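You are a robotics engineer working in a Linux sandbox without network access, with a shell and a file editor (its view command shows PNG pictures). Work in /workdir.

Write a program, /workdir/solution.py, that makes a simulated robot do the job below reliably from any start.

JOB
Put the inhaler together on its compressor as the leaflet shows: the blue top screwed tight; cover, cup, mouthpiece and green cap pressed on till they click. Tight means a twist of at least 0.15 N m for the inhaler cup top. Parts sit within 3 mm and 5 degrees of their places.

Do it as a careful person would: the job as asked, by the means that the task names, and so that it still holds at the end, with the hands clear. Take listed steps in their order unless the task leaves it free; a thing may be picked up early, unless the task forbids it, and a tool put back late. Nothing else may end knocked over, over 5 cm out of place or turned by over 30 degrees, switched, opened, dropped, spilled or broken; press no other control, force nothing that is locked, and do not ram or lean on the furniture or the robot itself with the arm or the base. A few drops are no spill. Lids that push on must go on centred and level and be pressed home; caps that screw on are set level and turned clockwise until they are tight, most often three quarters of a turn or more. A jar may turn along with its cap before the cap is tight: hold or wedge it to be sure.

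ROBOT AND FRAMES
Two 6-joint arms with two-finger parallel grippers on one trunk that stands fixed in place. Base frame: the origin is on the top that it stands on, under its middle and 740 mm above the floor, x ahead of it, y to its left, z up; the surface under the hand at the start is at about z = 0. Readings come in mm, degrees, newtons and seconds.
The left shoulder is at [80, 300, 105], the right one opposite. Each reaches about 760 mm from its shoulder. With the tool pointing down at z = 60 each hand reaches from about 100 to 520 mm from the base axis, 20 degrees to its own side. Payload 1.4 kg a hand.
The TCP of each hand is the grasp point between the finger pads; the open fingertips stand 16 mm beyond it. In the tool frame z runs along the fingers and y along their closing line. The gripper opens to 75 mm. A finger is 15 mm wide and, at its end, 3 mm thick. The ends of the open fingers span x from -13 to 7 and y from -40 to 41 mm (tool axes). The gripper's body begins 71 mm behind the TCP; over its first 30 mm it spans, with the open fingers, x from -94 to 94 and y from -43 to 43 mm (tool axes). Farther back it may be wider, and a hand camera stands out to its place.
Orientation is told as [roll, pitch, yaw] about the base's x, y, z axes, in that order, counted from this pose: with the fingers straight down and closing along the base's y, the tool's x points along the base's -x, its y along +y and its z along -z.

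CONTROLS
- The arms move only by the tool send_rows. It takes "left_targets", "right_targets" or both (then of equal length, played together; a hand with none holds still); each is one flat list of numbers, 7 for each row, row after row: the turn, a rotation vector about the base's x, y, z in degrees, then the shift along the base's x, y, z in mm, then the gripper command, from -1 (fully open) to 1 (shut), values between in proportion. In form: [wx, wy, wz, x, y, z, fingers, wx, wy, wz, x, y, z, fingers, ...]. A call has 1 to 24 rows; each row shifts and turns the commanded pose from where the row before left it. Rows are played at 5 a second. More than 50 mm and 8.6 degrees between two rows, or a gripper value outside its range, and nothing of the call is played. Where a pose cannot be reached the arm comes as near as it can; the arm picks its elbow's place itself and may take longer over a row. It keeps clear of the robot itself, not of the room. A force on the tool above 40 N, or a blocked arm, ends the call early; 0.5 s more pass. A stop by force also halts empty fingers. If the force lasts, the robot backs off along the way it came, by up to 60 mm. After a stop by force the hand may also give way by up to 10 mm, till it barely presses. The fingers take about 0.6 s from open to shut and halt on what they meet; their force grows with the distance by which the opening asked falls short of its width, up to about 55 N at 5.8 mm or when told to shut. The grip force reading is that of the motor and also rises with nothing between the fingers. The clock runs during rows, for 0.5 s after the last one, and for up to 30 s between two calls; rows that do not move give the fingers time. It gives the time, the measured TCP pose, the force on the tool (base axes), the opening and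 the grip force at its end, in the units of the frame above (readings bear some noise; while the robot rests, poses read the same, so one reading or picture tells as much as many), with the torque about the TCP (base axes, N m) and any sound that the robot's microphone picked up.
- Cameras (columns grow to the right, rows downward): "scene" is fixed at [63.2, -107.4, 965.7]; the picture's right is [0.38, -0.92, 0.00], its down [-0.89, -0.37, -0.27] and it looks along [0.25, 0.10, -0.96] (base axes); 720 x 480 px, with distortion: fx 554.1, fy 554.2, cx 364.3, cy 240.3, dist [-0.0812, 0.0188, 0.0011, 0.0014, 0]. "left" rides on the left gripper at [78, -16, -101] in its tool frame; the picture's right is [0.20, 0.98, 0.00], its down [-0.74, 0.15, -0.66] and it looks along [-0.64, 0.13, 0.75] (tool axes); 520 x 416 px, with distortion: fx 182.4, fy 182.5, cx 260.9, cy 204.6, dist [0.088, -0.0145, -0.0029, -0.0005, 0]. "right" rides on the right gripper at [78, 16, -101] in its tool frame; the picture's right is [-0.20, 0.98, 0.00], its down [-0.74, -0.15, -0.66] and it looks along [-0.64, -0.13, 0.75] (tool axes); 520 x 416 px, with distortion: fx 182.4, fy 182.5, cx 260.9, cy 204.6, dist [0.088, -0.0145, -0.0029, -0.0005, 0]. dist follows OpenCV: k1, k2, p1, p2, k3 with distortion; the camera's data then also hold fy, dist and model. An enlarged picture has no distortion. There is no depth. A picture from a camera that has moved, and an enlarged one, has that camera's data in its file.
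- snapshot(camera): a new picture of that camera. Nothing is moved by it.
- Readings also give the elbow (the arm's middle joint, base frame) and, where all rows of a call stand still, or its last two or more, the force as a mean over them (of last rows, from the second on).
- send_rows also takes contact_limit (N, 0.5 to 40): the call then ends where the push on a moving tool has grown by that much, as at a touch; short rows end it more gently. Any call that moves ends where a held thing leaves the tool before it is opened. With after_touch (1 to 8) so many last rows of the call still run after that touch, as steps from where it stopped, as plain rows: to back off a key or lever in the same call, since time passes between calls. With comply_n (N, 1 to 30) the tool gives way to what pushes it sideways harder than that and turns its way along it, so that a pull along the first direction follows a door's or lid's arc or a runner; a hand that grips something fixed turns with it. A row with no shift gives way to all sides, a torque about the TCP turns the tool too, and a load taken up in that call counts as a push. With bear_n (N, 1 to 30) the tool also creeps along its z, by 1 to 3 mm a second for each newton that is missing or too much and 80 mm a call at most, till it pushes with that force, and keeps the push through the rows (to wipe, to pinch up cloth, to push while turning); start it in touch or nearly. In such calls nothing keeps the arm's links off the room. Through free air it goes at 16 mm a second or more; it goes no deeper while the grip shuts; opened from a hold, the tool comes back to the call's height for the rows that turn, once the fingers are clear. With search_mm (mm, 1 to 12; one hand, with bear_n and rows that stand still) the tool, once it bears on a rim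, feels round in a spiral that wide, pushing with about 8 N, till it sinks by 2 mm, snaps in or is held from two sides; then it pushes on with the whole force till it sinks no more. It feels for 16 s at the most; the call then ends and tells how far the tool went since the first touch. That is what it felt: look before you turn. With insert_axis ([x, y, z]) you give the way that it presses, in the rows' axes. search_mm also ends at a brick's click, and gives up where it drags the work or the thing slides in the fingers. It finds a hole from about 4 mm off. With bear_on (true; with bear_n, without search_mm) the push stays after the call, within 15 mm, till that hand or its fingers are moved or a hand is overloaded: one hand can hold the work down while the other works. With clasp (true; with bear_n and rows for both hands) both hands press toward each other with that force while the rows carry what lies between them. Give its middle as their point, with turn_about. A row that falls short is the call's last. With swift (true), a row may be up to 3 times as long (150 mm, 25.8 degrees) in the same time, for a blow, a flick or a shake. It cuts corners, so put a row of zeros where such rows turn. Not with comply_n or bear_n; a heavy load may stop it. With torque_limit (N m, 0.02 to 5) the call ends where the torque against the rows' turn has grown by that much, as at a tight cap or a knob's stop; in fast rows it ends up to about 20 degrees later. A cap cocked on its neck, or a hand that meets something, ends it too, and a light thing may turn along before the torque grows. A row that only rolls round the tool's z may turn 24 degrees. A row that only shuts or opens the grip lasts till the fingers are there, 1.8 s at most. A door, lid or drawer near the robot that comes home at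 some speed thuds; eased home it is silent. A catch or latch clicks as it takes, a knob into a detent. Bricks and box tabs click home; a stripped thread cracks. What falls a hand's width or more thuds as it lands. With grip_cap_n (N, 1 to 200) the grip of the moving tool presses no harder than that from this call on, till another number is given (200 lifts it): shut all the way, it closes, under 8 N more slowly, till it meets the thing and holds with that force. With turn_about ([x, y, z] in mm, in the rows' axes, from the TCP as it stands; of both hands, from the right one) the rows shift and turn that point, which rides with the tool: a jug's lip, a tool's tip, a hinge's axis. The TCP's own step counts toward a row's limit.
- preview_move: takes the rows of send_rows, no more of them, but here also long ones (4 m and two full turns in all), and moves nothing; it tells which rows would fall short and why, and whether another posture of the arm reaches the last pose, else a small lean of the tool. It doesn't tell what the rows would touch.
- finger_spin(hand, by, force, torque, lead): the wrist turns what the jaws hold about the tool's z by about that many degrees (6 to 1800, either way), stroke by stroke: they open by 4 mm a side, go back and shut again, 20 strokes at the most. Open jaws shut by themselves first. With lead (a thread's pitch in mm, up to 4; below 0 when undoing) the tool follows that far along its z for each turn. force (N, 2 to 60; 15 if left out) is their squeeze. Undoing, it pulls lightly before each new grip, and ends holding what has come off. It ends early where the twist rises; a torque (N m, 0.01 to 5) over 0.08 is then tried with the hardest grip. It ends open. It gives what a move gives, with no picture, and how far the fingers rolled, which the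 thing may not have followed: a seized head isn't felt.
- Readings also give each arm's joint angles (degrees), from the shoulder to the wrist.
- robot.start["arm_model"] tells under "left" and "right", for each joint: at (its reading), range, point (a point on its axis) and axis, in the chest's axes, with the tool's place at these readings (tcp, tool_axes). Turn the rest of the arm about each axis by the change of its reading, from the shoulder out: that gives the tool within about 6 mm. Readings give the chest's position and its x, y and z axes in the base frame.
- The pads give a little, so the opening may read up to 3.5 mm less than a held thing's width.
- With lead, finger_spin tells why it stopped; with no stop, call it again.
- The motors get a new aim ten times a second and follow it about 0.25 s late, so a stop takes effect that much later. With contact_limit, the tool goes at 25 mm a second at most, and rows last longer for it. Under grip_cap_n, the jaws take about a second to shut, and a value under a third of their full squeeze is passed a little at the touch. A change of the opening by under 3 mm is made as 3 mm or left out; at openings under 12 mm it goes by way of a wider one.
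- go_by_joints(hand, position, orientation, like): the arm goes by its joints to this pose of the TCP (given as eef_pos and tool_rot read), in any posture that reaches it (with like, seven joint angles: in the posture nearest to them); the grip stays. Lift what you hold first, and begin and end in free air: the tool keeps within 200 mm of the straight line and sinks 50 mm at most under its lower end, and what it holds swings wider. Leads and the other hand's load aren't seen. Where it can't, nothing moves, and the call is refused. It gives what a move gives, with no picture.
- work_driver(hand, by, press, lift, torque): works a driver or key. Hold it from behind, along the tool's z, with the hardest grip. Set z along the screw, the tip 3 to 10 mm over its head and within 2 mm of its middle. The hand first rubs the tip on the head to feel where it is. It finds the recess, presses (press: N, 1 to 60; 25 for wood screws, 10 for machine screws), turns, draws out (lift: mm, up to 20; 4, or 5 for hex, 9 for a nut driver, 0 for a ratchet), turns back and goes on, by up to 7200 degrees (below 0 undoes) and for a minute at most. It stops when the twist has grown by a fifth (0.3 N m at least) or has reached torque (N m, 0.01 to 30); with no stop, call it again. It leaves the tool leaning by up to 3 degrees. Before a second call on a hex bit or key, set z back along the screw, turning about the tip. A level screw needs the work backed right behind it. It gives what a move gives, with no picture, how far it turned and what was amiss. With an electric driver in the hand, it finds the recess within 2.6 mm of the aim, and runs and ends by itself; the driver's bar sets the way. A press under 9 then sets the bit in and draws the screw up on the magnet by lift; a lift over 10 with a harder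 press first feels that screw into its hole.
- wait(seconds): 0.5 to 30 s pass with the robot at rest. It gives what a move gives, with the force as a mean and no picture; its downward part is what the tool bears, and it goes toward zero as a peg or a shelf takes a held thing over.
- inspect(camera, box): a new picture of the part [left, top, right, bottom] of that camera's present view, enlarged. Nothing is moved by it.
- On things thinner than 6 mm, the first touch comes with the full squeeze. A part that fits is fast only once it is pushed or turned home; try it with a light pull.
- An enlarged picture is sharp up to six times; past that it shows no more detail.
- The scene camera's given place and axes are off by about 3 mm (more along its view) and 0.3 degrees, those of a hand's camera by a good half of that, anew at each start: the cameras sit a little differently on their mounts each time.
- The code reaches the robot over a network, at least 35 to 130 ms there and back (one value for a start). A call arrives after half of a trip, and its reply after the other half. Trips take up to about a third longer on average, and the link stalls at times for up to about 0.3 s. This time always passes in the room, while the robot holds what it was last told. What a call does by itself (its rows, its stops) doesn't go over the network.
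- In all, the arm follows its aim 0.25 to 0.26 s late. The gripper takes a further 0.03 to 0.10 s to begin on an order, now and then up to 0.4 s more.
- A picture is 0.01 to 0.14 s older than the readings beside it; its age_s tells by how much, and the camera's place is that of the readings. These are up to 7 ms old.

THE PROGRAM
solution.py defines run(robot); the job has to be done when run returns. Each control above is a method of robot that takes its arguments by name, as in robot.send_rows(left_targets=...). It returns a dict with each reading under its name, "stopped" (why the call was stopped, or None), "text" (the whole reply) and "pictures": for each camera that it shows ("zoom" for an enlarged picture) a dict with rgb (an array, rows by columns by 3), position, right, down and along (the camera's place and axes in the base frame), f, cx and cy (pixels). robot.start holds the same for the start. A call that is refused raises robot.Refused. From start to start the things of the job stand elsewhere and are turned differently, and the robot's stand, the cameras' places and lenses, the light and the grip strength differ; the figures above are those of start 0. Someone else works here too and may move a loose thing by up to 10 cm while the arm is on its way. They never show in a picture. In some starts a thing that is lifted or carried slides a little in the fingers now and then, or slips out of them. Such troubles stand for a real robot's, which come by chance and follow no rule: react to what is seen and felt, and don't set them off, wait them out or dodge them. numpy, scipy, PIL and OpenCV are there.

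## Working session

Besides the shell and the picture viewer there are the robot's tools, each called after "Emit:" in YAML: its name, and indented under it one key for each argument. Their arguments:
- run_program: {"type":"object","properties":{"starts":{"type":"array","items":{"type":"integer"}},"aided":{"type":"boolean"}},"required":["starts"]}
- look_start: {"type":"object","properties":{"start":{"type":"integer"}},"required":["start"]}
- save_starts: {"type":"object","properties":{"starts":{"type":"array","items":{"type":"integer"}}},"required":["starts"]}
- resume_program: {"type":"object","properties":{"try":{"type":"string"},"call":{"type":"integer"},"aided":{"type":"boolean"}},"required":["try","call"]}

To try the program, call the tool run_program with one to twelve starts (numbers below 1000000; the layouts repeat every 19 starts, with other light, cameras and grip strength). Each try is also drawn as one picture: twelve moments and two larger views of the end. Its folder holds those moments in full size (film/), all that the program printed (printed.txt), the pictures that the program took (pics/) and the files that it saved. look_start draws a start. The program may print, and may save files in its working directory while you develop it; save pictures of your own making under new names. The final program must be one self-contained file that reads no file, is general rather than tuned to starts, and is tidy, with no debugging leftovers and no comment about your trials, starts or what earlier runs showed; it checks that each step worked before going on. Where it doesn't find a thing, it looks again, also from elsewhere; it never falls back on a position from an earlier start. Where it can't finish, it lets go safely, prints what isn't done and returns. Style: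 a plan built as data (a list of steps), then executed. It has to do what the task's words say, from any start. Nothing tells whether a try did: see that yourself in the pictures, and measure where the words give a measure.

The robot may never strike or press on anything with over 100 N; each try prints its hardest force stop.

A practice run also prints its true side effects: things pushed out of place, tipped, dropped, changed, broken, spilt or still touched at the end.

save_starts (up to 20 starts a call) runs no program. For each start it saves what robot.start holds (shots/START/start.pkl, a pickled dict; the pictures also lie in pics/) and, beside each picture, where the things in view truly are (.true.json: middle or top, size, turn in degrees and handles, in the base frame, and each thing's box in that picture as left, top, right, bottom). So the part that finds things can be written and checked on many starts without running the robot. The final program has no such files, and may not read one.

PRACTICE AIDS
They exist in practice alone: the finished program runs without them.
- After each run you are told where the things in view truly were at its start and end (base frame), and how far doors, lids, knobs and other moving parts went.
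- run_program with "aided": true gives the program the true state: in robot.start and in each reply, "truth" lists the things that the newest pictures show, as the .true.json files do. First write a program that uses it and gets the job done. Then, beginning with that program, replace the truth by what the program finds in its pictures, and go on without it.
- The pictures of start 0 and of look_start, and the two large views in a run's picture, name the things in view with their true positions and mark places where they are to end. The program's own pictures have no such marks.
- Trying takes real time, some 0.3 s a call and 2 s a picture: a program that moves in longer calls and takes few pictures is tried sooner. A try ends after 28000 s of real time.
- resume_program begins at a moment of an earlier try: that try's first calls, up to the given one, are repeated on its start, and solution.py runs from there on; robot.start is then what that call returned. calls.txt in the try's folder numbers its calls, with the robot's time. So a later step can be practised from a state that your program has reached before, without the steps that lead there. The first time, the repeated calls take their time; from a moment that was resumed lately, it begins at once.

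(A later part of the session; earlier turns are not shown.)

```bash
cd /workdir && cat src/vision.py
```

```text
# ---------------------------------------------------------------- pictures

TO_CHANNELS = np.array([[1, 1, 1], [1 / 2, -1 / 2, 0], [1 / 3, 1 / 3, -2 / 3]])


def colour_features(rgb):
    """Log brightness, red-green and yellow-blue of each pixel."""
    v = np.log(np.asarray(rgb, np.float32) / 255.0 + 0.06)
    r, g, b = v[..., 0], v[..., 1], v[..., 2]
    return np.stack([(r + g + b) / 3, r - g, (r + g) / 2 - b], -1)


class View:
    """A picture with its camera. told is the pose that the robot gives, T the best known one."""

    def __init__(self, pic, cast=np.zeros(3, np.float32)):
        self.rgb = pic["rgb"]
        R = np.column_stack([pic["right"], pic["down"], pic["along"]])
        self.told = pose(Rotation.from_matrix(R).as_matrix(), pic["position"])
        self.T = self.told.copy()
        self.f = np.array([pic["f"], pic.get("fy", pic["f"])], float)
        self.c = np.array([pic["cx"], pic["cy"]], float) - 0.5
        self.dist = None if pic.get("dist") is None else np.array(pic["dist"], float)
        self.size = np.array(self.rgb.shape[1::-1], float)
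        self.features = cv2.GaussianBlur(colour_features(self.rgb), (0, 0), 0.7) - cast
        self.screens = []

    @property
    def eye(self):
        return self.T[:3, 3]

    def pixels(self, local):
        xy = local[..., :2] / np.maximum(local[..., 2:], 1.0)
        if self.dist is not None:
            k1, k2, p1, p2, k3 = self.dist
            x, y = np.clip(xy[..., 0], -2, 2), np.clip(xy[..., 1], -2, 2)
            r2 = np.minimum(x * x + y * y, 4.0)
            k = 1 + r2 * (k1 + r2 * (k2 + r2 * k3))
            xy = np.stack([x * k + 2 * p1 * x * y + p2 * (r2 + 2 * x * x),
                           y * k + p1 * (r2 + 2 * y * y) + 2 * p2 * x * y], -1)
        return xy * self.f + self.c

    def project(self, points):
        return self.pixels(apply(inv(self.T), points))

    def shows(self, points, margin=4.0):
        local = apply(inv(self.T), points)
        uv = self.pixels(local)
        return (local[..., 2] > 25.0) & np.all((uv > margin) & (uv < self.size - 1 - margin), -1)

    def ray(self, uv):
        goal = (np.asarray(uv, float) - self.c) / self.f
        xy = goal.copy()
        for _ in range(12):
            xy = xy + goal - (self.pixels(np.concatenate([xy * 100, np.full(xy.shape[:-1] + (1,), 100.0)], -1))
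                              - self.c) / self.f
        return np.concatenate([xy, np.ones(xy.shape[:-1] + (1,))], -1) @ self.T[:3, :3].T

    def on_level(self, uv, z):
        d = self.ray(uv)
        return self.eye + d * ((z - self.eye[2]) / d[..., 2:])

    def sample(self, uv):
        uv = np.asarray(uv, np.float32)
        return cv2.remap(self.features, uv[..., 0], uv[..., 1], cv2.INTER_LINEAR, borderMode=cv2.BORDER_REPLICATE)

    def sees(self, points, things=(), grown=0.0):
        """Which points lie in the picture, and neither behind the robot nor behind these things."""
        seen = self.shows(points)
        for by, screens in ((grown, things), (grown + 1.0, self.screens)):
            for shape, T in screens:
                if seen.any() and not shape.clear:
                    back = inv(T)
                    seen[seen] = ~shape.hides(apply(back, self.eye), apply(back, points[seen]), by)
        return seen

    def box(self, points, most=6.0):
        """The part of the picture to enlarge so that it holds these points."""
        uv = np.clip(self.project(points), 0, self.size)
        half = self.size / 2 * np.clip((np.ptp(uv, axis=0) / self.size).max(), 1 / most, 0.9)
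        middle = np.clip((uv.min(0) + uv.max(0)) / 2, half, self.size - half)
        return np.r_[middle - half, middle + half]


# ---------------------------------------------------------------- shapes
# A shape gives its edges as seen from an eye, one row each: point (3), tangent (3), way out (3), kind.
# The way out points away from the shape's own colour.

OUTLINE, CREASE, BRIGHTER_OUT, DARKER_OUT = range(4)


def edge_rows(points, tangents, outward, kind):
    points = np.atleast_2d(points)
    n = len(points)
    return np.column_stack([points, np.broadcast_to(tangents, (n, 3)), np.broadcast_to(outward, (n, 3)),
                            np.broadcast_to(kind, n)])


def line_rows(a, b, outward, kind, step):
    a, b = np.asarray(a, float), np.asarray(b, float)
    n = max(1, int(round(np.linalg.norm(b - a) / step)))
    return edge_rows(a + np.outer((np.arange(n) + 0.5) / n, b - a), unit(b - a), outward, kind)


def ring(radius, step):
    a = np.linspace(0, 2 * math.pi, max(10, int(2 * math.pi * radius / step)), endpoint=False)
    zero = np.zeros_like(a)
    return np.column_stack([np.cos(a), np.sin(a), zero]), np.column_stack([-np.sin(a), np.cos(a), zero])


class Shape:
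    centre, radius, colour, clear = np.zeros(3), 0.0, None, False
    pieces = ()  # sets of points whose convex hulls make up the shape

    def depth(self, points):
        """Signed distance to the surface, below zero inside."""
        raise NotImplementedError

    def edges(self, eye, step):
        return np.zeros((0, 10))

    def hides(self, eye, points, grown=0.0):
        """Which points lie behind the shape as seen from the eye."""
        d = eye - points
        length = np.linalg.norm(d, axis=1)
        d = d / length[:, None]
        along = np.einsum("ij,ij->i", self.centre - points, d)
        half2 = (self.radius + grown) ** 2 - np.sum((self.centre - points) ** 2, 1) + along ** 2
        half = np.sqrt(np.maximum(half2, 0))
        at, end = np.maximum(along - half, 0.4), np.minimum(along + half, length)
        hidden = np.zeros(len(points), bool)
        live = np.flatnonzero((half2 > 0) & (at < end))
        while len(live):
            reach = self.depth(points[live] + d[live] * at[live, None]) - grown
            hidden[live] = reach < -0.2
            at[live] += np.maximum(reach, 0.4 + 0.03 * at[live] * (reach > -0.2) * (at[live] < 30))
            live = live[~hidden[live] & (at[live] < end[live])]
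        return hidden


class Lathe(Shape):
    """A turned solid. The profile (r, z, sharp) runs up the outside, then down the inside."""

    def __init__(self, profile, colour=None, clear=False):
        self.profile = np.array([tuple(p) + (1,) * (3 - len(p)) for p in profile], float)
        self.colour, self.clear = colour, clear
        rz = self.profile[:, :2]
        self.low, self.high, self.wide = rz[:, 1].min(), rz[:, 1].max(), rz[:, 0].max()
        self.centre = np.array([0, 0, (self.low + self.high) / 2])
        self.radius = np.hypot(rz[:, 0], rz[:, 1] - self.centre[2]).max()
        self.spans = np.roll(rz, -1, 0) - rz
        self.normals = self.spans[:, ::-1] * (1, -1) / np.maximum(np.linalg.norm(self.spans, axis=1), 1e-9)[:, None]
        outside = [ring(1.0, 0.5)[0] * r + UP * z for r, z in rz if r > 0]
        rising = np.diff(rz[rz[:, 0] > 0, 1]) > 0
        self.pieces = [np.vstack(pair) for pair, up in zip(zip(outside, outside[1:]), rising) if up]
        mask = np.zeros((int((self.high - self.low + 8) * 10), int((self.wide + 4) * 10)), np.uint8)
        cv2.fillPoly(mask, [np.round((rz + (0, 4 - self.low)) * 10).astype(np.int32)], 1)
        self.field = (cv2.distanceTransform(1 - mask, cv2.DIST_L2, 5)
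                      - np.maximum(cv2.distanceTransform(mask, cv2.DIST_L2, 5) - 1, 0)) / 10

    def depth(self, points):
        r, z = np.hypot(points[..., 0], points[..., 1]), points[..., 2] - self.low + 4
        rows, cols = self.field.shape
        ri, zi = np.minimum(r, (cols - 1) / 10), np.clip(z, 0, (rows - 1) / 10)
        near = self.field[np.rint(zi * 10).astype(int), np.rint(ri * 10).astype(int)]
        far = np.hypot(np.maximum(r - self.wide, 0), np.maximum(np.abs(points[..., 2] - self.centre[2])
                                                                - (self.high - self.low) / 2, 0))
        return np.where(far > 0, np.maximum(near, far), near)

    def edges(self, eye, step):
        rows = [np.zeros((0, 10))]
        far, way = math.hypot(eye[0], eye[1]), math.atan2(eye[1], eye[0])
        for i, (r, z, sharp) in enumerate(self.profile):
            before, after, span = self.normals[i - 1], self.normals[i], self.spans[i]
            if r > 0:
                out, tangent = ring(r, step)
                points = out * r + UP * z
                n0, n1 = out * before[0] + UP * before[1], out * after[0] + UP * after[1]
                sight = eye - points
                sight /= np.linalg.norm(sight, axis=1)[:, None]
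                f0, f1 = np.sum(n0 * sight, 1), np.sum(n1 * sight, 1)
                convex = before[0] * after[1] - before[1] * after[0] > 0
                outline = (f0 * f1 < 0) & convex
                crease = (f0 > 0.05) & (f1 > 0.05) & (sharp > 0)
                keep = (outline | crease) & (sharp >= 0)
                rows.append(edge_rows(points, tangent, n0 + n1, np.where(outline, OUTLINE, CREASE))[keep])
            if abs(span[1]) > 0.8 and after[0] > 0 and far > 1e-6 and sharp >= 0:
                c = (after[0] * r + after[1] * (z - eye[2])) / (after[0] * far)
                if abs(c) < 1:
                    for a in (way + math.acos(c), way - math.acos(c)):
                        out = np.array([math.cos(a), math.sin(a), 0.0])
                        rows.append(line_rows(out * r + UP * z, out * (r + span[0]) + UP * (z + span[1]),
                                              out * after[0] + UP * after[1], OUTLINE, step))
        return np.vstack(rows)


class Block(Shape):
    """A box with rounded edges."""

    def __init__(self, low, high, rounding, colour=None):
        low, high = np.array(low, float), np.array(high, float)
        self.centre, self.half, self.rounding = (low + high) / 2, (high - low) / 2 - rounding, rounding
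        self.radius, self.colour = np.linalg.norm(self.half) + rounding, colour

    def depth(self, points):
        d = np.abs(points - self.centre) - self.half
        return np.linalg.norm(np.maximum(d, 0), axis=-1) + np.minimum(d.max(-1), 0) - self.rounding

    def edges(self, eye, step):
        rows = [np.zeros((0, 10))]
        for k in range(3):
            i, j = (k + 1) % 3, (k + 2) % 3
            for si, sj in ((1, 1), (1, -1), (-1, 1), (-1, -1)):
                middle, along = self.centre.copy(), np.eye(3)[k] * self.half[k]
                middle[[i, j]] += si * self.half[i], sj * self.half[j]
                d = (eye - middle)[[i, j]]
                spread = math.acos(min(1.0, self.rounding / np.linalg.norm(d)))
                for a in (math.atan2(d[1], d[0]) + spread, math.atan2(d[1], d[0]) - spread):
                    n = np.zeros(3)
                    n[[i, j]] = math.cos(a), math.sin(a)
                    if n[i] * si >= 0 and n[j] * sj >= 0 and n[2] > -0.05:
                        on = middle + n * self.rounding
                        rows.append(line_rows(on - along, on + along, n, OUTLINE, step * 2))
        return np.vstack(rows)


class Print(Shape):
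    """Flat markings: straight lines (a, b, way out, kind) and circles (middle, radius, kind) facing one way."""

    def __init__(self, facing, lines=(), circles=(), spacing=1.0):
        self.facing, self.lines, self.circles, self.spacing = np.array(facing, float), lines, circles, spacing

    def depth(self, points):
        return np.full(points.shape[:-1], 1e3)

    def hides(self, eye, points, grown=0.0):
        return np.zeros(len(points), bool)

    def edges(self, eye, step):
        rows = [line_rows(a, b, out, kind, step * self.spacing) for a, b, out, kind in self.lines]
        for middle, radius, kind in self.circles:
            out, tangent = ring(radius, step)
            rows.append(edge_rows(middle + out * radius, tangent, out, kind))
        rows = np.vstack(rows)
        sight = eye - rows[:, :3]
        return rows[sight @ self.facing > 0.12 * np.linalg.norm(sight, axis=1)]


class Hull(Shape):
    """The convex solid round some corners."""

    def __init__(self, corners):
        self.corners = np.array(corners, float)
        self.planes = np.unique(ConvexHull(self.corners).equations.round(6), axis=0)
        self.centre = self.corners.mean(0)
        self.radius = np.linalg.norm(self.corners - self.centre, axis=1).max()

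    def depth(self, points):
        return (points @ self.planes[:, :3].T + self.planes[:, 3]).max(-1)

    def hides(self, eye, points, grown=0.0):
        start = points @ self.planes[:, :3].T + self.planes[:, 3] - grown
        rate = (eye - points) @ self.planes[:, :3].T
        at = -start / np.where(np.abs(rate) < 1e-9, 1e-9, rate)
        return np.where(rate < 0, at, 0).max(1) < np.where(rate >= 0, at, 1).min(1).clip(max=1)


class Balls(Shape):
    """Spheres, one row each: middle and radius."""

    def __init__(self, balls):
        self.middles, self.radii = balls[:, :3], balls[:, 3]

    def hides(self, eye, points, grown=0.0):
        far = np.linalg.norm(points - eye, axis=1)[:, None]
        along = (points - eye) / far @ (self.middles - eye).T
        off = np.sum((self.middles - eye) ** 2, 1) - along ** 2
        return ((off < (self.radii + grown) ** 2) & (along > 0) & (along < far)).any(1)


class Group(Shape):
    """Shapes, each with its own placing (which may also stretch it)."""

    def __init__(self, members, colour=None):
        self.members = [(m, np.eye(4)) if isinstance(m, Shape) else m for m in members]
        self.members = [(shape, M, np.linalg.inv(M)) for shape, M in self.members]
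        self.colour = colour
        self.pieces = [apply(M, piece) for shape, M, _ in self.members for piece in shape.pieces]
        self.centre = apply(self.members[0][1], self.members[0][0].centre)
        self.radius = max(np.linalg.norm(apply(M, m.centre) - self.centre) + m.radius for m, M, _ in self.members)

    def depth(self, points):
        return np.min([shape.depth(apply(back, points)) for shape, _, back in self.members], 0)

    def hides(self, eye, points, grown=0.0):
        hidden = np.zeros(len(points), bool)
        for shape, _, back in self.members:
            hidden |= shape.hides(apply(back, eye), apply(back, points), grown)
        return hidden

    def edges(self, eye, step):
        rows = []
        for shape, M, back in self.members:
            e = shape.edges(apply(back, eye), step)
            rows.append(np.column_stack([apply(M, e[:, :3]), e[:, 3:6] @ M[:3, :3].T, e[:, 6:9] @ back[:3, :3], e[:, 9]]))
        return np.vstack(rows)


# ---------------------------------------------------------------- fitting shapes to pictures

def visible_edges(view, shape, T, others=()):
    """The shape's edges that the view can show, in the world's frame."""
    eye = apply(inv(T), view.eye)
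    step = float(np.clip(max(np.linalg.norm(eye), 110.0) / view.f[0] * 6.0, 1.0, 4.0))
    e = shape.edges(eye, step)
    e = e[view.sees(apply(T, e[:, :3]), others)]
    e = e[~shape.hides(eye, e[:, :3])]
    return np.column_stack([apply(T, e[:, :3]), e[:, 3:6] @ T[:3, :3].T, e[:, 6:9] @ T[:3, :3].T, e[:, 9]])


class Strips:
    """Edge strength along short lines across a shape's expected edges, and how a motion shifts those edges."""

    def __init__(self, view, shape, T, others, motions, pivot, reach):
        e = visible_edges(view, shape, T, others)
        self.uv = view.project(e[:, :3])
        tangent = view.project(e[:, :3] + 0.2 * e[:, 3:6]) - self.uv
        length = np.linalg.norm(tangent, axis=1)
        keep = length > 0.25 * np.median(length) if len(e) else np.zeros(0, bool)
        e, self.uv, tangent = e[keep], self.uv[keep], tangent[keep] / length[keep, None]
        self.count = len(e)
        if not self.count:
            return
        points, kind = e[:, :3], e[:, 9]
        self.worth = np.where(kind == CREASE, 0.3, 1.0)
        normal = tangent[:, ::-1] * (1, -1)
        outward = np.sum((view.project(points + 0.2 * e[:, 6:9]) - self.uv) * normal, 1)
        self.normal = normal = normal * np.where(outward < 0, -1, 1)[:, None]
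        moves = motions[:, None, :3] + np.cross(np.radians(motions[:, None, 3:]), points - pivot)
        self.slopes = np.sum((view.project(points + 0.01 * moves) - self.uv) * normal, -1).T * 100
        self.half = int(np.clip(reach * np.percentile(np.linalg.norm(self.slopes, axis=1), 90), 4, 70)) + 3
        across = np.arange(-self.half, self.half + 1)
        centre = self.uv[:, None] + normal[:, None] * across[:, None]
        a, b, c = (view.sample(centre + tangent[:, None] * t) for t in (-1.7, 0.0, 1.7))
        colours = (a + b + c) / 3
        slope = np.gradient(colours, axis=1) * (1.0, 0.8, 0.8)
        self.raw = np.linalg.norm(np.gradient(np.exp(colours @ TO_CHANNELS), axis=1), axis=-1)
        strength = np.maximum(np.linalg.norm(slope, axis=-1) - 0.7 * np.linalg.norm((c - a) * (1.0, 0.8, 0.8), axis=-1) / 3.4, 0)
        wanted = np.select([kind == BRIGHTER_OUT, kind == DARKER_OUT], [1, -1], 0)[:, None]
        strength *= (wanted * slope[..., 0] >= 0) & np.all((centre > 1) & (centre < view.size - 2), -1)
        peak = np.zeros_like(strength, bool)
        peak[:, 1:-1] = (self.raw[:, 1:-1] >= self.raw[:, :-2]) & (self.raw[:, 1:-1] > self.raw[:, 2:])
        floor = np.where(kind == CREASE, 0.016, 0.03)[:, None]
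        self.score = peak * strength ** 2 / (strength ** 2 + floor ** 2)
        if shape.colour is not None:
            own = np.median(colours[:, max(0, self.half - 8):self.half - 2, 1:], (0, 1)) - shape.colour[:2]
            alike = likeness(colours, shape.colour + np.r_[np.clip(own, -shape.colour[2:], shape.colour[2:]), 0, 0])
            inner, outer = np.roll(alike, 2, 1), np.roll(alike, -2, 1)
            self.score *= np.select([kind[:, None] == OUTLINE, kind[:, None] == CREASE],
                                    [(0.2 + 0.8 * inner) * (1 - 0.2 * outer), 0.1 + 0.6 * inner * outer], 1.0)

    def spread(self, width):
        out = self.score.copy()
        for k in range(1, int(2.5 * width) + 1):
            w = math.exp(-0.5 * (k / width) ** 2)
            np.maximum(out[:, k:], w * self.score[:, :-k], out=out[:, k:])
            np.maximum(out[:, :-k], w * self.score[:, k:], out=out[:, :-k])
        out[:, 0] = out[:, -1] = 0
        return out

    def total(self, table, steps):
        at = np.clip(np.rint(steps @ self.slopes.T).astype(int) + self.half, 0, 2 * self.half)
        return table[np.arange(self.count), at].sum(1)

    def nearest(self, expected, width):
        """Offset and weight of the best edge near the expected offset of each strip."""
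        across = np.arange(-self.half, self.half + 1)
        near = self.score * np.exp(-0.5 * ((across - expected[:, None]) / width) ** 2)
        k = np.clip(near.argmax(1), 1, 2 * self.half - 1)
        i = np.arange(self.count)
        a, b, c = self.raw[i, k - 1], self.raw[i, k], self.raw[i, k + 1]
        return across[k] + np.clip(0.5 * (c - a) / np.maximum(2 * b - a - c, 1e-6), -0.6, 0.6), near[i, k]


def likeness(features, colour):
    """How much pixels look like a colour (red-green, yellow-blue, spread of each)."""
    d = (features[..., 1:] - colour[:2]) / colour[2:]
    return 1 / (1 + np.sum(d * d, -1) ** 2)


def motions_of(shifts=(), turns=()):
    """The motions that a fit may use, each of its likely size: shifts in mm, turns in degrees."""
    return np.array([np.r_[v, 0, 0, 0] for v in shifts] + [np.r_[0, 0, 0, v] for v in turns], float)


class Fit(namedtuple("Fit", "move support count spread")):
    @property
    def evidence(self):
        """How much edge speaks for it, less the edge that should be there and isn't."""
        return (self.support - 0.25) * self.count


def fit(items, motions, pivot, others=(), searches=2, start=0.0):
    """The rigid move that lays shapes on their edges. items: (view, shape, pose, weight)."""
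    rng = np.random.default_rng(0)
    x = np.zeros(len(motions)) + start

    def move_of(x):
        m = x @ motions
        return shifted(turned(np.eye(4), m[3:], pivot), m[:3])

    def strips_at(x, reach):
        M = move_of(x)
        out = []
        for view, shape, T, weight in items:
            screens = list(others) + [(s, M @ P) for v, s, P, _ in items if v is view and s is not shape]
            out.append((Strips(view, shape, M @ T, screens, motions, apply(M, pivot), reach), weight))
        return [(s, w) for s, w in out if s.count]

    for search in range(searches):
        size = 0.4 ** search
        strips = strips_at(x, 2.5 * size)
        if not strips:
            break
        count = sum(s.count * w for s, w in strips)
        pool = np.vstack([np.zeros(len(x)), rng.normal(size=(1200, len(x))) * size])
        for narrow in (0.3, 0.2, 0.12, 0.07, 0.04, 0.02):
            scores = sum(w * s.total(s.spread(max(1.0, narrow * s.half * 0.45)), pool) for s, w in strips) / count
            best = pool[np.argsort(0.004 * np.sum((pool + x) ** 2, 1) - scores)[:40]]
            a, b, c = best[rng.integers(0, 40, (3, 500))]
            pool = np.vstack([best, a + 0.5 * (b - c) + rng.normal(size=a.shape) * narrow * size * 0.4])
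        x = x + best[0]
    normal_matrix, support, count = np.eye(len(x)), 0.0, 0
    for widths in ((2.5, 2.0, 1.5), (1.5, 1.2, 1.2)):
        strips = strips_at(x, 0.0)
        step = np.zeros(len(x))
        for width in widths:
            normal_matrix, pull, support, count = np.eye(len(x)), -x, 0.0, 0
            for s, w in strips:
                offset, weight = s.nearest(s.slopes @ step, width)
                support, count = support + w * weight @ s.worth, count + w * s.worth.sum()
                weight = weight * w * 0.25
                normal_matrix = normal_matrix + s.slopes.T @ (s.slopes * weight[:, None])
                pull = pull + s.slopes.T @ (offset * weight)
            step = np.linalg.solve(normal_matrix, pull)
        x = x + step
    return Fit(move_of(x), support / max(count, 1), count, motions.T @ np.linalg.solve(normal_matrix, motions))
```

```bash
cd /workdir && cat src/debug.py tools/fake.py; ls tools
```

```text
# ================================================================ development only
import pickle, time, traceback
np.set_printoptions(precision=1, suppress=True, linewidth=200)
LOG = open('log.txt', 'w'); T0 = time.time(); STATE = dict(n=0, tag='', truth={}, fits=[], rig=None)
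KEY={'compressor':'compr','filter':'felt','cover':'cover','cup':'medic','cone':'cone','top':'cup top','mouthpiece':'mouth','cap':'valve','board':'board','leaflet':'leaflet'}
def log(*a):
    print(f"[{STATE['rig'].readings['t'] if STATE['rig'] else 0:6.1f}]", *a, file=LOG, flush=True)
def true_of(name):
    for k, o in STATE['truth'].items():
        if KEY[name] in k: return f"{name} true {o['centre']} yaw {o['yaw']} tilt {o['tilt']} z {o['foot_top_z']}"
_call = Rig.call
def call(self, control, **kw):
    STATE['rig'] = self
    r = _call(self, control, **kw)
    STATE['text'] = r['text'] if control == 'send_rows' else STATE.get('text')
    for o in r.get('truth') or (): STATE['truth'][o['name']] = o
    if r.get('heard') or r.get('stopped'):
        log('   >>', control, r.get('stopped'), r.get('heard'))
    return r
Rig.call = call
def overlay(view, things, name, text=''):
    sc = 1.0 if view.f[0] > 400 else 1.5
    im = cv2.resize(view.rgb[..., ::-1], None, fx=sc, fy=sc, interpolation=cv2.INTER_CUBIC).copy()
    for shape, T in things:
        e = visible_edges(view, shape, T, [(s, P) for s, P in things if s is not shape])
        for p, k in zip((view.project(e[:, :3]) + 0.5) * sc - 0.5, e[:, 9]):
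            cv2.circle(im, tuple(np.round(p * 16).astype(int)), 14, [(0,0,255),(0,255,0),(255,0,255),(0,255,255)][int(k)], -1, cv2.LINE_AA, 4)
    if view.eye[2] < 400: im = im[::-1, ::-1].copy()
    STATE['n'] += 1
    for col, th in (((0,0,0),3), ((255,255,255),1)): cv2.putText(im, f"{STATE['n']} {name} {text}", (3, 18), 0, .6, col, th, cv2.LINE_AA)
    cv2.imwrite(f"ov{STATE['n']:03d}.jpg", im)
    return f"ov{STATE['n']:03d}"
def hook(owner, name, after):
    f = owner[name] if isinstance(owner, dict) else getattr(owner, name)
    def g(*a, **k):
        t = time.time(); r = f(*a, **k); after(r, time.time() - t, *a, **k); return r
    if isinstance(owner, dict): owner[name] = g
    else: setattr(owner, name, g)
_view = Eyes.view
def view_(self, *a, **k):
    STATE['view'] = v = _view(self, *a, **k); return v
Eyes.view = view_
def tilt(T): return angle(T[:3, 2], UP)
def a_rec(r, dt, view, world, name, spot, *a, **k):
    if r.T is None: return log(' recognise', name, 'nothing')
    log(' recognise', name, f'{r.score:.2f}', apply(r.T, PARTS[name].shape.centre), f'tilt {tilt(r.T):.0f} dir {bearing(r.T[:3,2]):.0f} {dt:.1f}s', overlay(view, [(SHAPES[name], r.T)], name, f'{r.score:.2f}'), true_of(name) or '')
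hook(globals(), 'recognise', a_rec)
_fit = fit
def fit(items, *a, **k):
    r = _fit(items, *a, **k); STATE['prev'] = STATE.get('fit', (r,))[0]; STATE['fit'] = (r, items); return r
def fit_pics(tag):
    r, items = STATE['fit']; views = []
    for it in items:
        if not any(it[0] is v for v in views): views.append(it[0])
    return ' '.join(overlay(v, [(s, r.move @ T) for w, s, T, _ in items if w is v], tag, f'{r.support:.2f}') for v in views)
def a_cor(ok, dt, self, arm, items, others, pivot, noise, enough=0, sign=-1):
    res = STATE['fit'][0]; tag = 'above' if sign > 0 else 'wide' if noise[0] > 1 else 'close'
    log(' ', tag, arm.hand[0], 'ok' if ok else 'FAIL', f'sup {res.support:.2f} n {res.count:.0f}', apply(res.move, pivot) - pivot, turn_of(res.move[:3, :3]), 'err', arm.error, fit_pics(tag))
hook(Eyes, 'correct', a_cor)
def a_grip(r, dt, self, arm, view=None):
    res, items = STATE['fit']; T = items[0][2]; R = arm.tool[:3, :3]; sups = f"{STATE['prev'].support:.2f}/"
    res = res._replace(move=arm.tool @ arm.held.grip @ inv(T)); STATE['fit'] = res, items
    log('  grip', arm.held.name, f'sup {sups}{res.support:.2f} n {res.count:.0f}', (apply(res.move, T[:3, 3]) - T[:3, 3]) @ R, turn_of(res.move[:3, :3]) @ R, 'op', arm.read('opening'), arm.read('finger_force'), fit_pics('grip') if view is None or res.support < .4 else '')
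hook(Eyes, 'check_grip', a_grip)
def a_plan(m, dt, world, arms, name, **k):
    G = HOLDS(name).tools[m.hold[0], 0]
    log('plan', name, m.arm.hand, 'final' if m.final else f'via {m.goal[:3,3]} tilt {tilt(m.goal):.0f}', f'w {m.width} alpha {math.degrees(math.atan2(G[0,2], -G[2,2])):.0f} h {G[2,3]:.0f} q', m.arm.joints_at(m.pick).round().astype(int), m.arm.joints_at(m.goal @ inv(m.start) @ m.pick).round().astype(int), f'{dt:.1f}s')
hook(globals(), 'plan_move', a_plan)
def a_turn(m, dt, world, arms, name):
    G = HOLDS(name).tools[m.hold[0], 0]
    log('turn', name, m.arm.hand, m.final, f'sweep {m.sweep:.0f} w {m.width} alpha {math.degrees(math.atan2(G[0,2], -G[2,2])):.0f} h {G[2,3]:.0f} q', m.arm.joints_at(m.pick).round().astype(int), m.arm.joints_at(m.goal @ inv(m.start) @ m.pick).round().astype(int), f'{dt:.1f}s')
hook(globals(), 'plan_turn', a_turn)
hook(globals(), 'route', lambda r, dt, *a, **k: log(' route', len(r), f'{dt:.1f}s') if dt > 2 else None)
def true_centre(name):
    return next((o for k, o in STATE['truth'].items() if KEY[name] in k), None)
def snapshot_of(eyes, arm, tag):
    return dict(tag=tag, hand=arm.hand, name=arm.held.name, grip=arm.held.grip, tool=arm.tool, mount=eyes.mounts[arm.hand], opening=arm.read('opening'), cast=eyes.casts[arm.hand], pics=list(STATE['pics'][-(2 if tag == 'seat' else 1):]), places=dict(eyes.world.places), fitted=list(eyes.world.fitted), part=true_centre(arm.held.name), comp=true_centre('compressor'))
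STATE['pics'] = []; DUMP = []
_picture = Rig.picture
def picture(self, camera, box=None):
    p = _picture(self, camera, box)
    if camera != 'scene': STATE['pics'] = STATE['pics'][-1:] + [p]
    return p
Rig.picture = picture
def a_seat(_, dt, self, arm, name):
    h = arm.tool @ arm.held.grip; seat = self.world.seat(name); err = ''
    o, c = true_centre(name), true_centre('compressor')
    if o and c:
        pts = PARTS[name].points; mid = (pts.min(0) + pts.max(0)) / 2
        true_seat = apply(pose(spin(2, c['yaw']), (*c['centre'][:2], 0)), PARTS[name].seat[:3, 3])
        e = apply(h, mid) - seat[:3, 3] - (np.array(o['centre']) - true_seat)
        ahead = unit((seat[:3, 3] - apply(arm.tool, self.mounts[arm.hand][:3, 3])) * (1, 1, 0))
        err = f"ERR {e @ ahead:.1f} {e @ np.cross(UP, ahead):.1f} {e[2]:.1f} truetilt {o['tilt']}" + (f" trueyaw {wrap(o['yaw'] - c['yaw']):.1f}" if name == 'mouthpiece' else '')
    log('seat', name, 'miss', h[:3, 3] - seat[:3, 3], f'tilt {angle(h[:3,2], seat[:3,2]):.1f}', f'yaw {wrap(bearing(h[:3,0]) - bearing(seat[:3,0])):.1f}' if name == 'mouthpiece' else '', err)
    STATE['last_seat'] = snapshot_of(self, arm, 'seat')
def dump(x):
    if STATE['truth']:
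        with open('dump.pkl', 'ab') as f: pickle.dump(x, f)
def a_trim(_, dt, self, point, goal, within):
    log('  trim' if self.held else '  atpick', apply(self.tool, point) - goal, 'F', np.array(self.read('contact_force')))
hook(Arm, 'trim', a_trim)
_ch = Arm.check_hold
def ch(self):
    held = self.held
    try: _ch(self)
    except Setback:
        v = STATE['job'].eyes.view(self.hand, around(self.tool[:3, 3], 35))
        log('  lost', held.name, 'op', self.read('opening'), 'want', held.width, overlay(v, [(SHAPES[held.name], self.tool @ held.grip)], 'lost'), true_of(held.name)); raise
Arm.check_hold = ch
hook(Eyes, 'sight_seat', a_seat)
def a_onseat(r, dt, self, view, name):
    seat = self.world.seat(name)
    if r.T is None: return log('onseat', name, 'none', overlay(view, [(SHAPES[name], seat)], 'onseat'), true_of(name) or '')
    log('onseat', name, f'{r.score:.2f}', r.T[:3, 3] - seat[:3, 3], f'tilt {tilt(r.T):.1f} yaw {wrap(bearing(r.T[:3,0]) - bearing(seat[:3,0])):.1f}', overlay(view, [(SHAPES[name], r.T)], 'onseat', f'{r.score:.2f}'), true_of(name) or '')
hook(Eyes, 'find_on_seat', a_onseat)
hook(Eyes, 'find_compressor', lambda r, dt, self, *a: log('compressor', *((self.world.places['compressor'][:3, 3], round(bearing(self.world.places['compressor'][:3, 0]), 1), overlay(STATE['view'], [(SHAPES['compressor'], self.world.places['compressor'])], 'comp')) if 'compressor' in self.world.places else ('none',)), true_of('compressor') or ''))
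_si = Setback.__init__
def si(self, msg): _si(self, msg); log('SETBACK', msg.split('; the comm')[0], *([STATE['text'][:900].replace(chr(10), ' | ')] if 'short' in msg else []))
Setback.__init__ = si
hook(Job, 'stroke', lambda r, dt, self, arm, first, axis, sweep, **k: log('stroke', f'{7.5 * (len(r) - 1)}/{sweep}', 'off', arm.tool[:3, 3] - arm.tool_at(r[-1])[:3, 3], 'F', np.array(arm.read('contact_force')), 'Mz', arm.read('ft_torque')[2], 'op', arm.read('opening'), arm.read('finger_force')))
hook(Job, 'twist_released', lambda r, dt, self, arm, *a: log(f'  twist {r:.2f}', 'Mz after', arm.read('ft_torque')[2], 'op', arm.read('opening')))
_play = Arm.play
def play(self, aims, *a, **k):
    _play(self, aims, *a, **k)
    import sys
    fr = {}; f = sys._getframe()
    while f: fr.setdefault(f.f_code.co_name, f.f_locals); f = f.f_back
    if ('press' in fr or 'settle' in fr or 'face' in fr and 'follow' in fr) and self.held:
        h = self.tool @ self.held.grip
        log('  push', 'dip' if 'dip' in fr else 'stir' if 'stir' in fr else 'line' if 'follow' in fr else fr.get('press', {}).get('force', '-'), h[:3, 3] - STATE['job'].world.seat(self.held.name)[:3, 3], 'F', np.array(self.read('contact_force')), 'op', self.read('opening'))
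Arm.play = play
hook(Job, '__init__', lambda r, dt, self, robot: STATE.update(job=self))
_co = Job.carry_out
def co(self, name, action):
    if name == 'filter': pickle.dump(self.world.places, open('world.pkl', 'wb'))
    _co(self, name, action); log('DONE', name, f'real {time.time() - T0:.0f}')
Job.carry_out = co
_run = run
_print = print
def print(*a, **k):
    if 'file' in k: _print(*a, **k)
    elif 'trying again' in str(a[0]): log(*a)
    else: log(*a); _print(*a)
def run(robot):
    try: _run(robot)
    except Exception: log(traceback.format_exc()); _print('CRASH', traceback.format_exc()[-150:])
TRACE = open('trace.txt', 'w')
_play2 = Arm.play
def play2(self, aims, *a, **k):
    import sys
    who = '/'.join(sys._getframe(i).f_code.co_name for i in (1, 2, 3)); q0 = self.q
    try: _play2(self, aims, *a, **k)
    finally:
        f = lambda v: ' '.join(f'{x:6.2f}' for x in v)
        odd = [l for l in STATE['text'].split(chr(10)) if not any(l.startswith(p) for p in ('t:', 'left_', 'right_', 'chest', 'truth', 'heard'))]
        _print(f"{self.rig.readings['t']:6.1f} {self.hand[0]} {who[:28]:28s} lag {f(self.q - self.aim)} | moved {f(self.q - q0)} | slack {f(self.slack)} droop {f(self.droop)}", *odd, file=TRACE, flush=True)
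Arm.play = play2
"""fake.py LAYOUT [trouble 0..1] [seed]: run solution.py's control flow on a mock robot (no real vision)."""
import sys, pickle, os, random, time
L = int(sys.argv[1]); TROUBLE = float(sys.argv[2]) if len(sys.argv) > 2 else 0; random.seed(sys.argv[-1])
src = open('/workdir/solution.py').read(); os.makedirs(f'/tmp/fake{L}', exist_ok=True); os.chdir(f'/tmp/fake{L}')
G = {'__name__': 'x'}; exec(compile(src, 'solution.py', 'exec'), G); globals().update({k: v for k, v in G.items() if k not in ('print', '__name__', 'time')})
start = pickle.load(open(f'/workdir/shots/{L}/start.pkl', 'rb')); TRUE = pickle.load(open(f'/workdir/worlds/{L}.pkl', 'rb'))
bad = lambda p=1.0: random.random() < TROUBLE * p
class Fake:
    class Refused(Exception): pass
    def __init__(s):
        s.start = start; s.r = {k: v for k, v in start.items() if k != 'pictures'}; s.strokes = 0; s.calls = 0
        s.T = {h: pose(Rotation.from_euler('xyz', start[f'{h}_tool_rot'], degrees=True).as_matrix() @ TOOL_DOWN, start[f'{h}_eef_pos']) for h in SIDE}
        s.mount = {h: inv(s.T[h]) @ View(start['pictures'][h]).told for h in SIDE}
    def reply(s, **k):
        s.calls += 1
        for h, T in s.T.items():
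            s.r[f'{h}_eef_pos'] = T[:3, 3].tolist(); s.r[f'{h}_tool_rot'] = Rotation.from_matrix(T[:3, :3] @ TOOL_DOWN).as_euler('xyz', degrees=True).tolist()
        return {**s.r, 'stopped': None, 'heard': None, 'text': '', **k}
    def go_by_joints(s, hand, position, orientation):
        s.T[hand] = pose(Rotation.from_euler('xyz', orientation, degrees=True).as_matrix() @ TOOL_DOWN, position); return s.reply()
    def send_rows(s, left_targets=None, right_targets=None, **k):
        h = 'left' if left_targets else 'right'; rows = np.reshape(left_targets or right_targets, (-1, 7)); extra = {}
        assert len(rows) <= 24 and np.abs(rows[:, 6]).max() <= 1 and np.linalg.norm(rows[:, :3], axis=1).max() < 8.6 and np.linalg.norm(rows[:, 3:6], axis=1).max() < 50, rows
        for r in rows: s.T[h] = pose(turn(r[:3]) @ s.T[h][:3, :3], s.T[h][:3, 3] + r[3:6])
        s.r['t'] += len(rows) / 5 + .5; want = (1 - rows[-1, 6]) * 37.5
        fr = {}; f = sys._getframe()
        while f: fr.setdefault(f.f_code.co_name, f.f_locals); f = f.f_back
        if want > 1: s.r[f'{h}_opening'] = want; s.r[f'{h}_ft_torque'] = [0, 0, 0]
        elif 'grip_cap_n' in k: s.r[f'{h}_opening'] = 0 if bad(3) else fr['grasp']['move'].width - 1.2 if 'grasp' in fr else 42.4
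        elif bad(.1): s.r[f'{h}_opening'] = 0; extra['stopped'] = 'the held thing left the tool'
        if 'torque_limit' in k and 'screw_on' in fr:
            s.strokes += 1; s.r[f'{h}_ft_torque'] = [0, 0, .5 * (s.strokes > 12)]
            if s.strokes > 12 and s.strokes % 2: extra['stopped'] = 'torque'
        if fr.get('press_on', {}).get('force', 0) == 12 and not bad(3) or fr.get('press', {}).get('force', 0) == 12 and not bad(3): extra['heard'] = 'snap'
        if bad(.05): extra['stopped'] = 'force'
        return s.reply(**extra)
    def snapshot(s, camera, box=None):
        p = dict(start['pictures'][camera])
        if camera in SIDE:
            T = s.T[camera] @ s.mount[camera]; p.update(right=T[:3, 0], down=T[:3, 1], along=T[:3, 2], position=T[:3, 3])
        return {'pictures': {camera: p}, 'stopped': None}
    def inspect(s, camera, box):
        assert box[0] >= -1e-6 and box[1] >= -1e-6 and box[2] > box[0] and box[3] > box[1], box
        return s.snapshot(camera)
def ffit(items, motions, pivot, others=(), searches=2):
    return Fit(np.eye(4), 0.1 if bad() else 0.6, 100, motions.T @ motions * .2)
G['_fit' if '_fit' in G else 'fit'] = ffit
G['overlay'] = lambda *a, **k: ''
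G['recognise'] = lambda view, world, name, spot, *a: Sighting(TRUE[name], .7) if name in TRUE and not bad() and np.linalg.norm((apply(TRUE[name], PARTS[name].shape.centre) - spot)[:2]) < 40 else Sighting(None, 0.0)
G['part_spots'] = lambda view, world, name, h=20: [apply(TRUE[name], PARTS[name].shape.centre)] if name in TRUE else []
G['find_board'] = lambda view: None if bad(3) else (TRUE['board'], np.eye(4))
G['compressor_guesses'] = lambda view: [TRUE['compressor']]
G['find_leaflet'] = lambda *a: TRUE['leaflet']
_ai = Arm.__init__
def ai(self, *a): _ai(self, *a); self.slack *= 0; self.droop *= 0
Arm.__init__ = ai
_lg = Job.let_go
def lg(self, arm):
    TRUE[arm.held.name] = arm.tool @ arm.held.grip; _lg(self, arm)
Job.let_go = lg
_fos = Eyes.find_on_seat
def fos(self, view, name):
    r = _fos(self, view, name)
    return r if TRUE[name][2, 3] > DECK - 20 else Sighting(None, 0.25)
Eyes.find_on_seat = fos
t = time.time(); R = Fake(); G['run'](R); print(f"layout {L}: {R.r['t']:.0f} s, {R.calls} calls, real {time.time() - t:.0f} s")
ba.py
dev.py
draw.py
fake.py
kin0.py
kin1.py
lg.sh
lm.py
mont.py
pm.py
summ.py
t1.py
t10.py
t11.py
t12.py
t13.py
t14.py
t15.py
t16.py
t2.py
t3.py
t4.py
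t5.py
t6.py
t7.py
t8.py
t9.py
```

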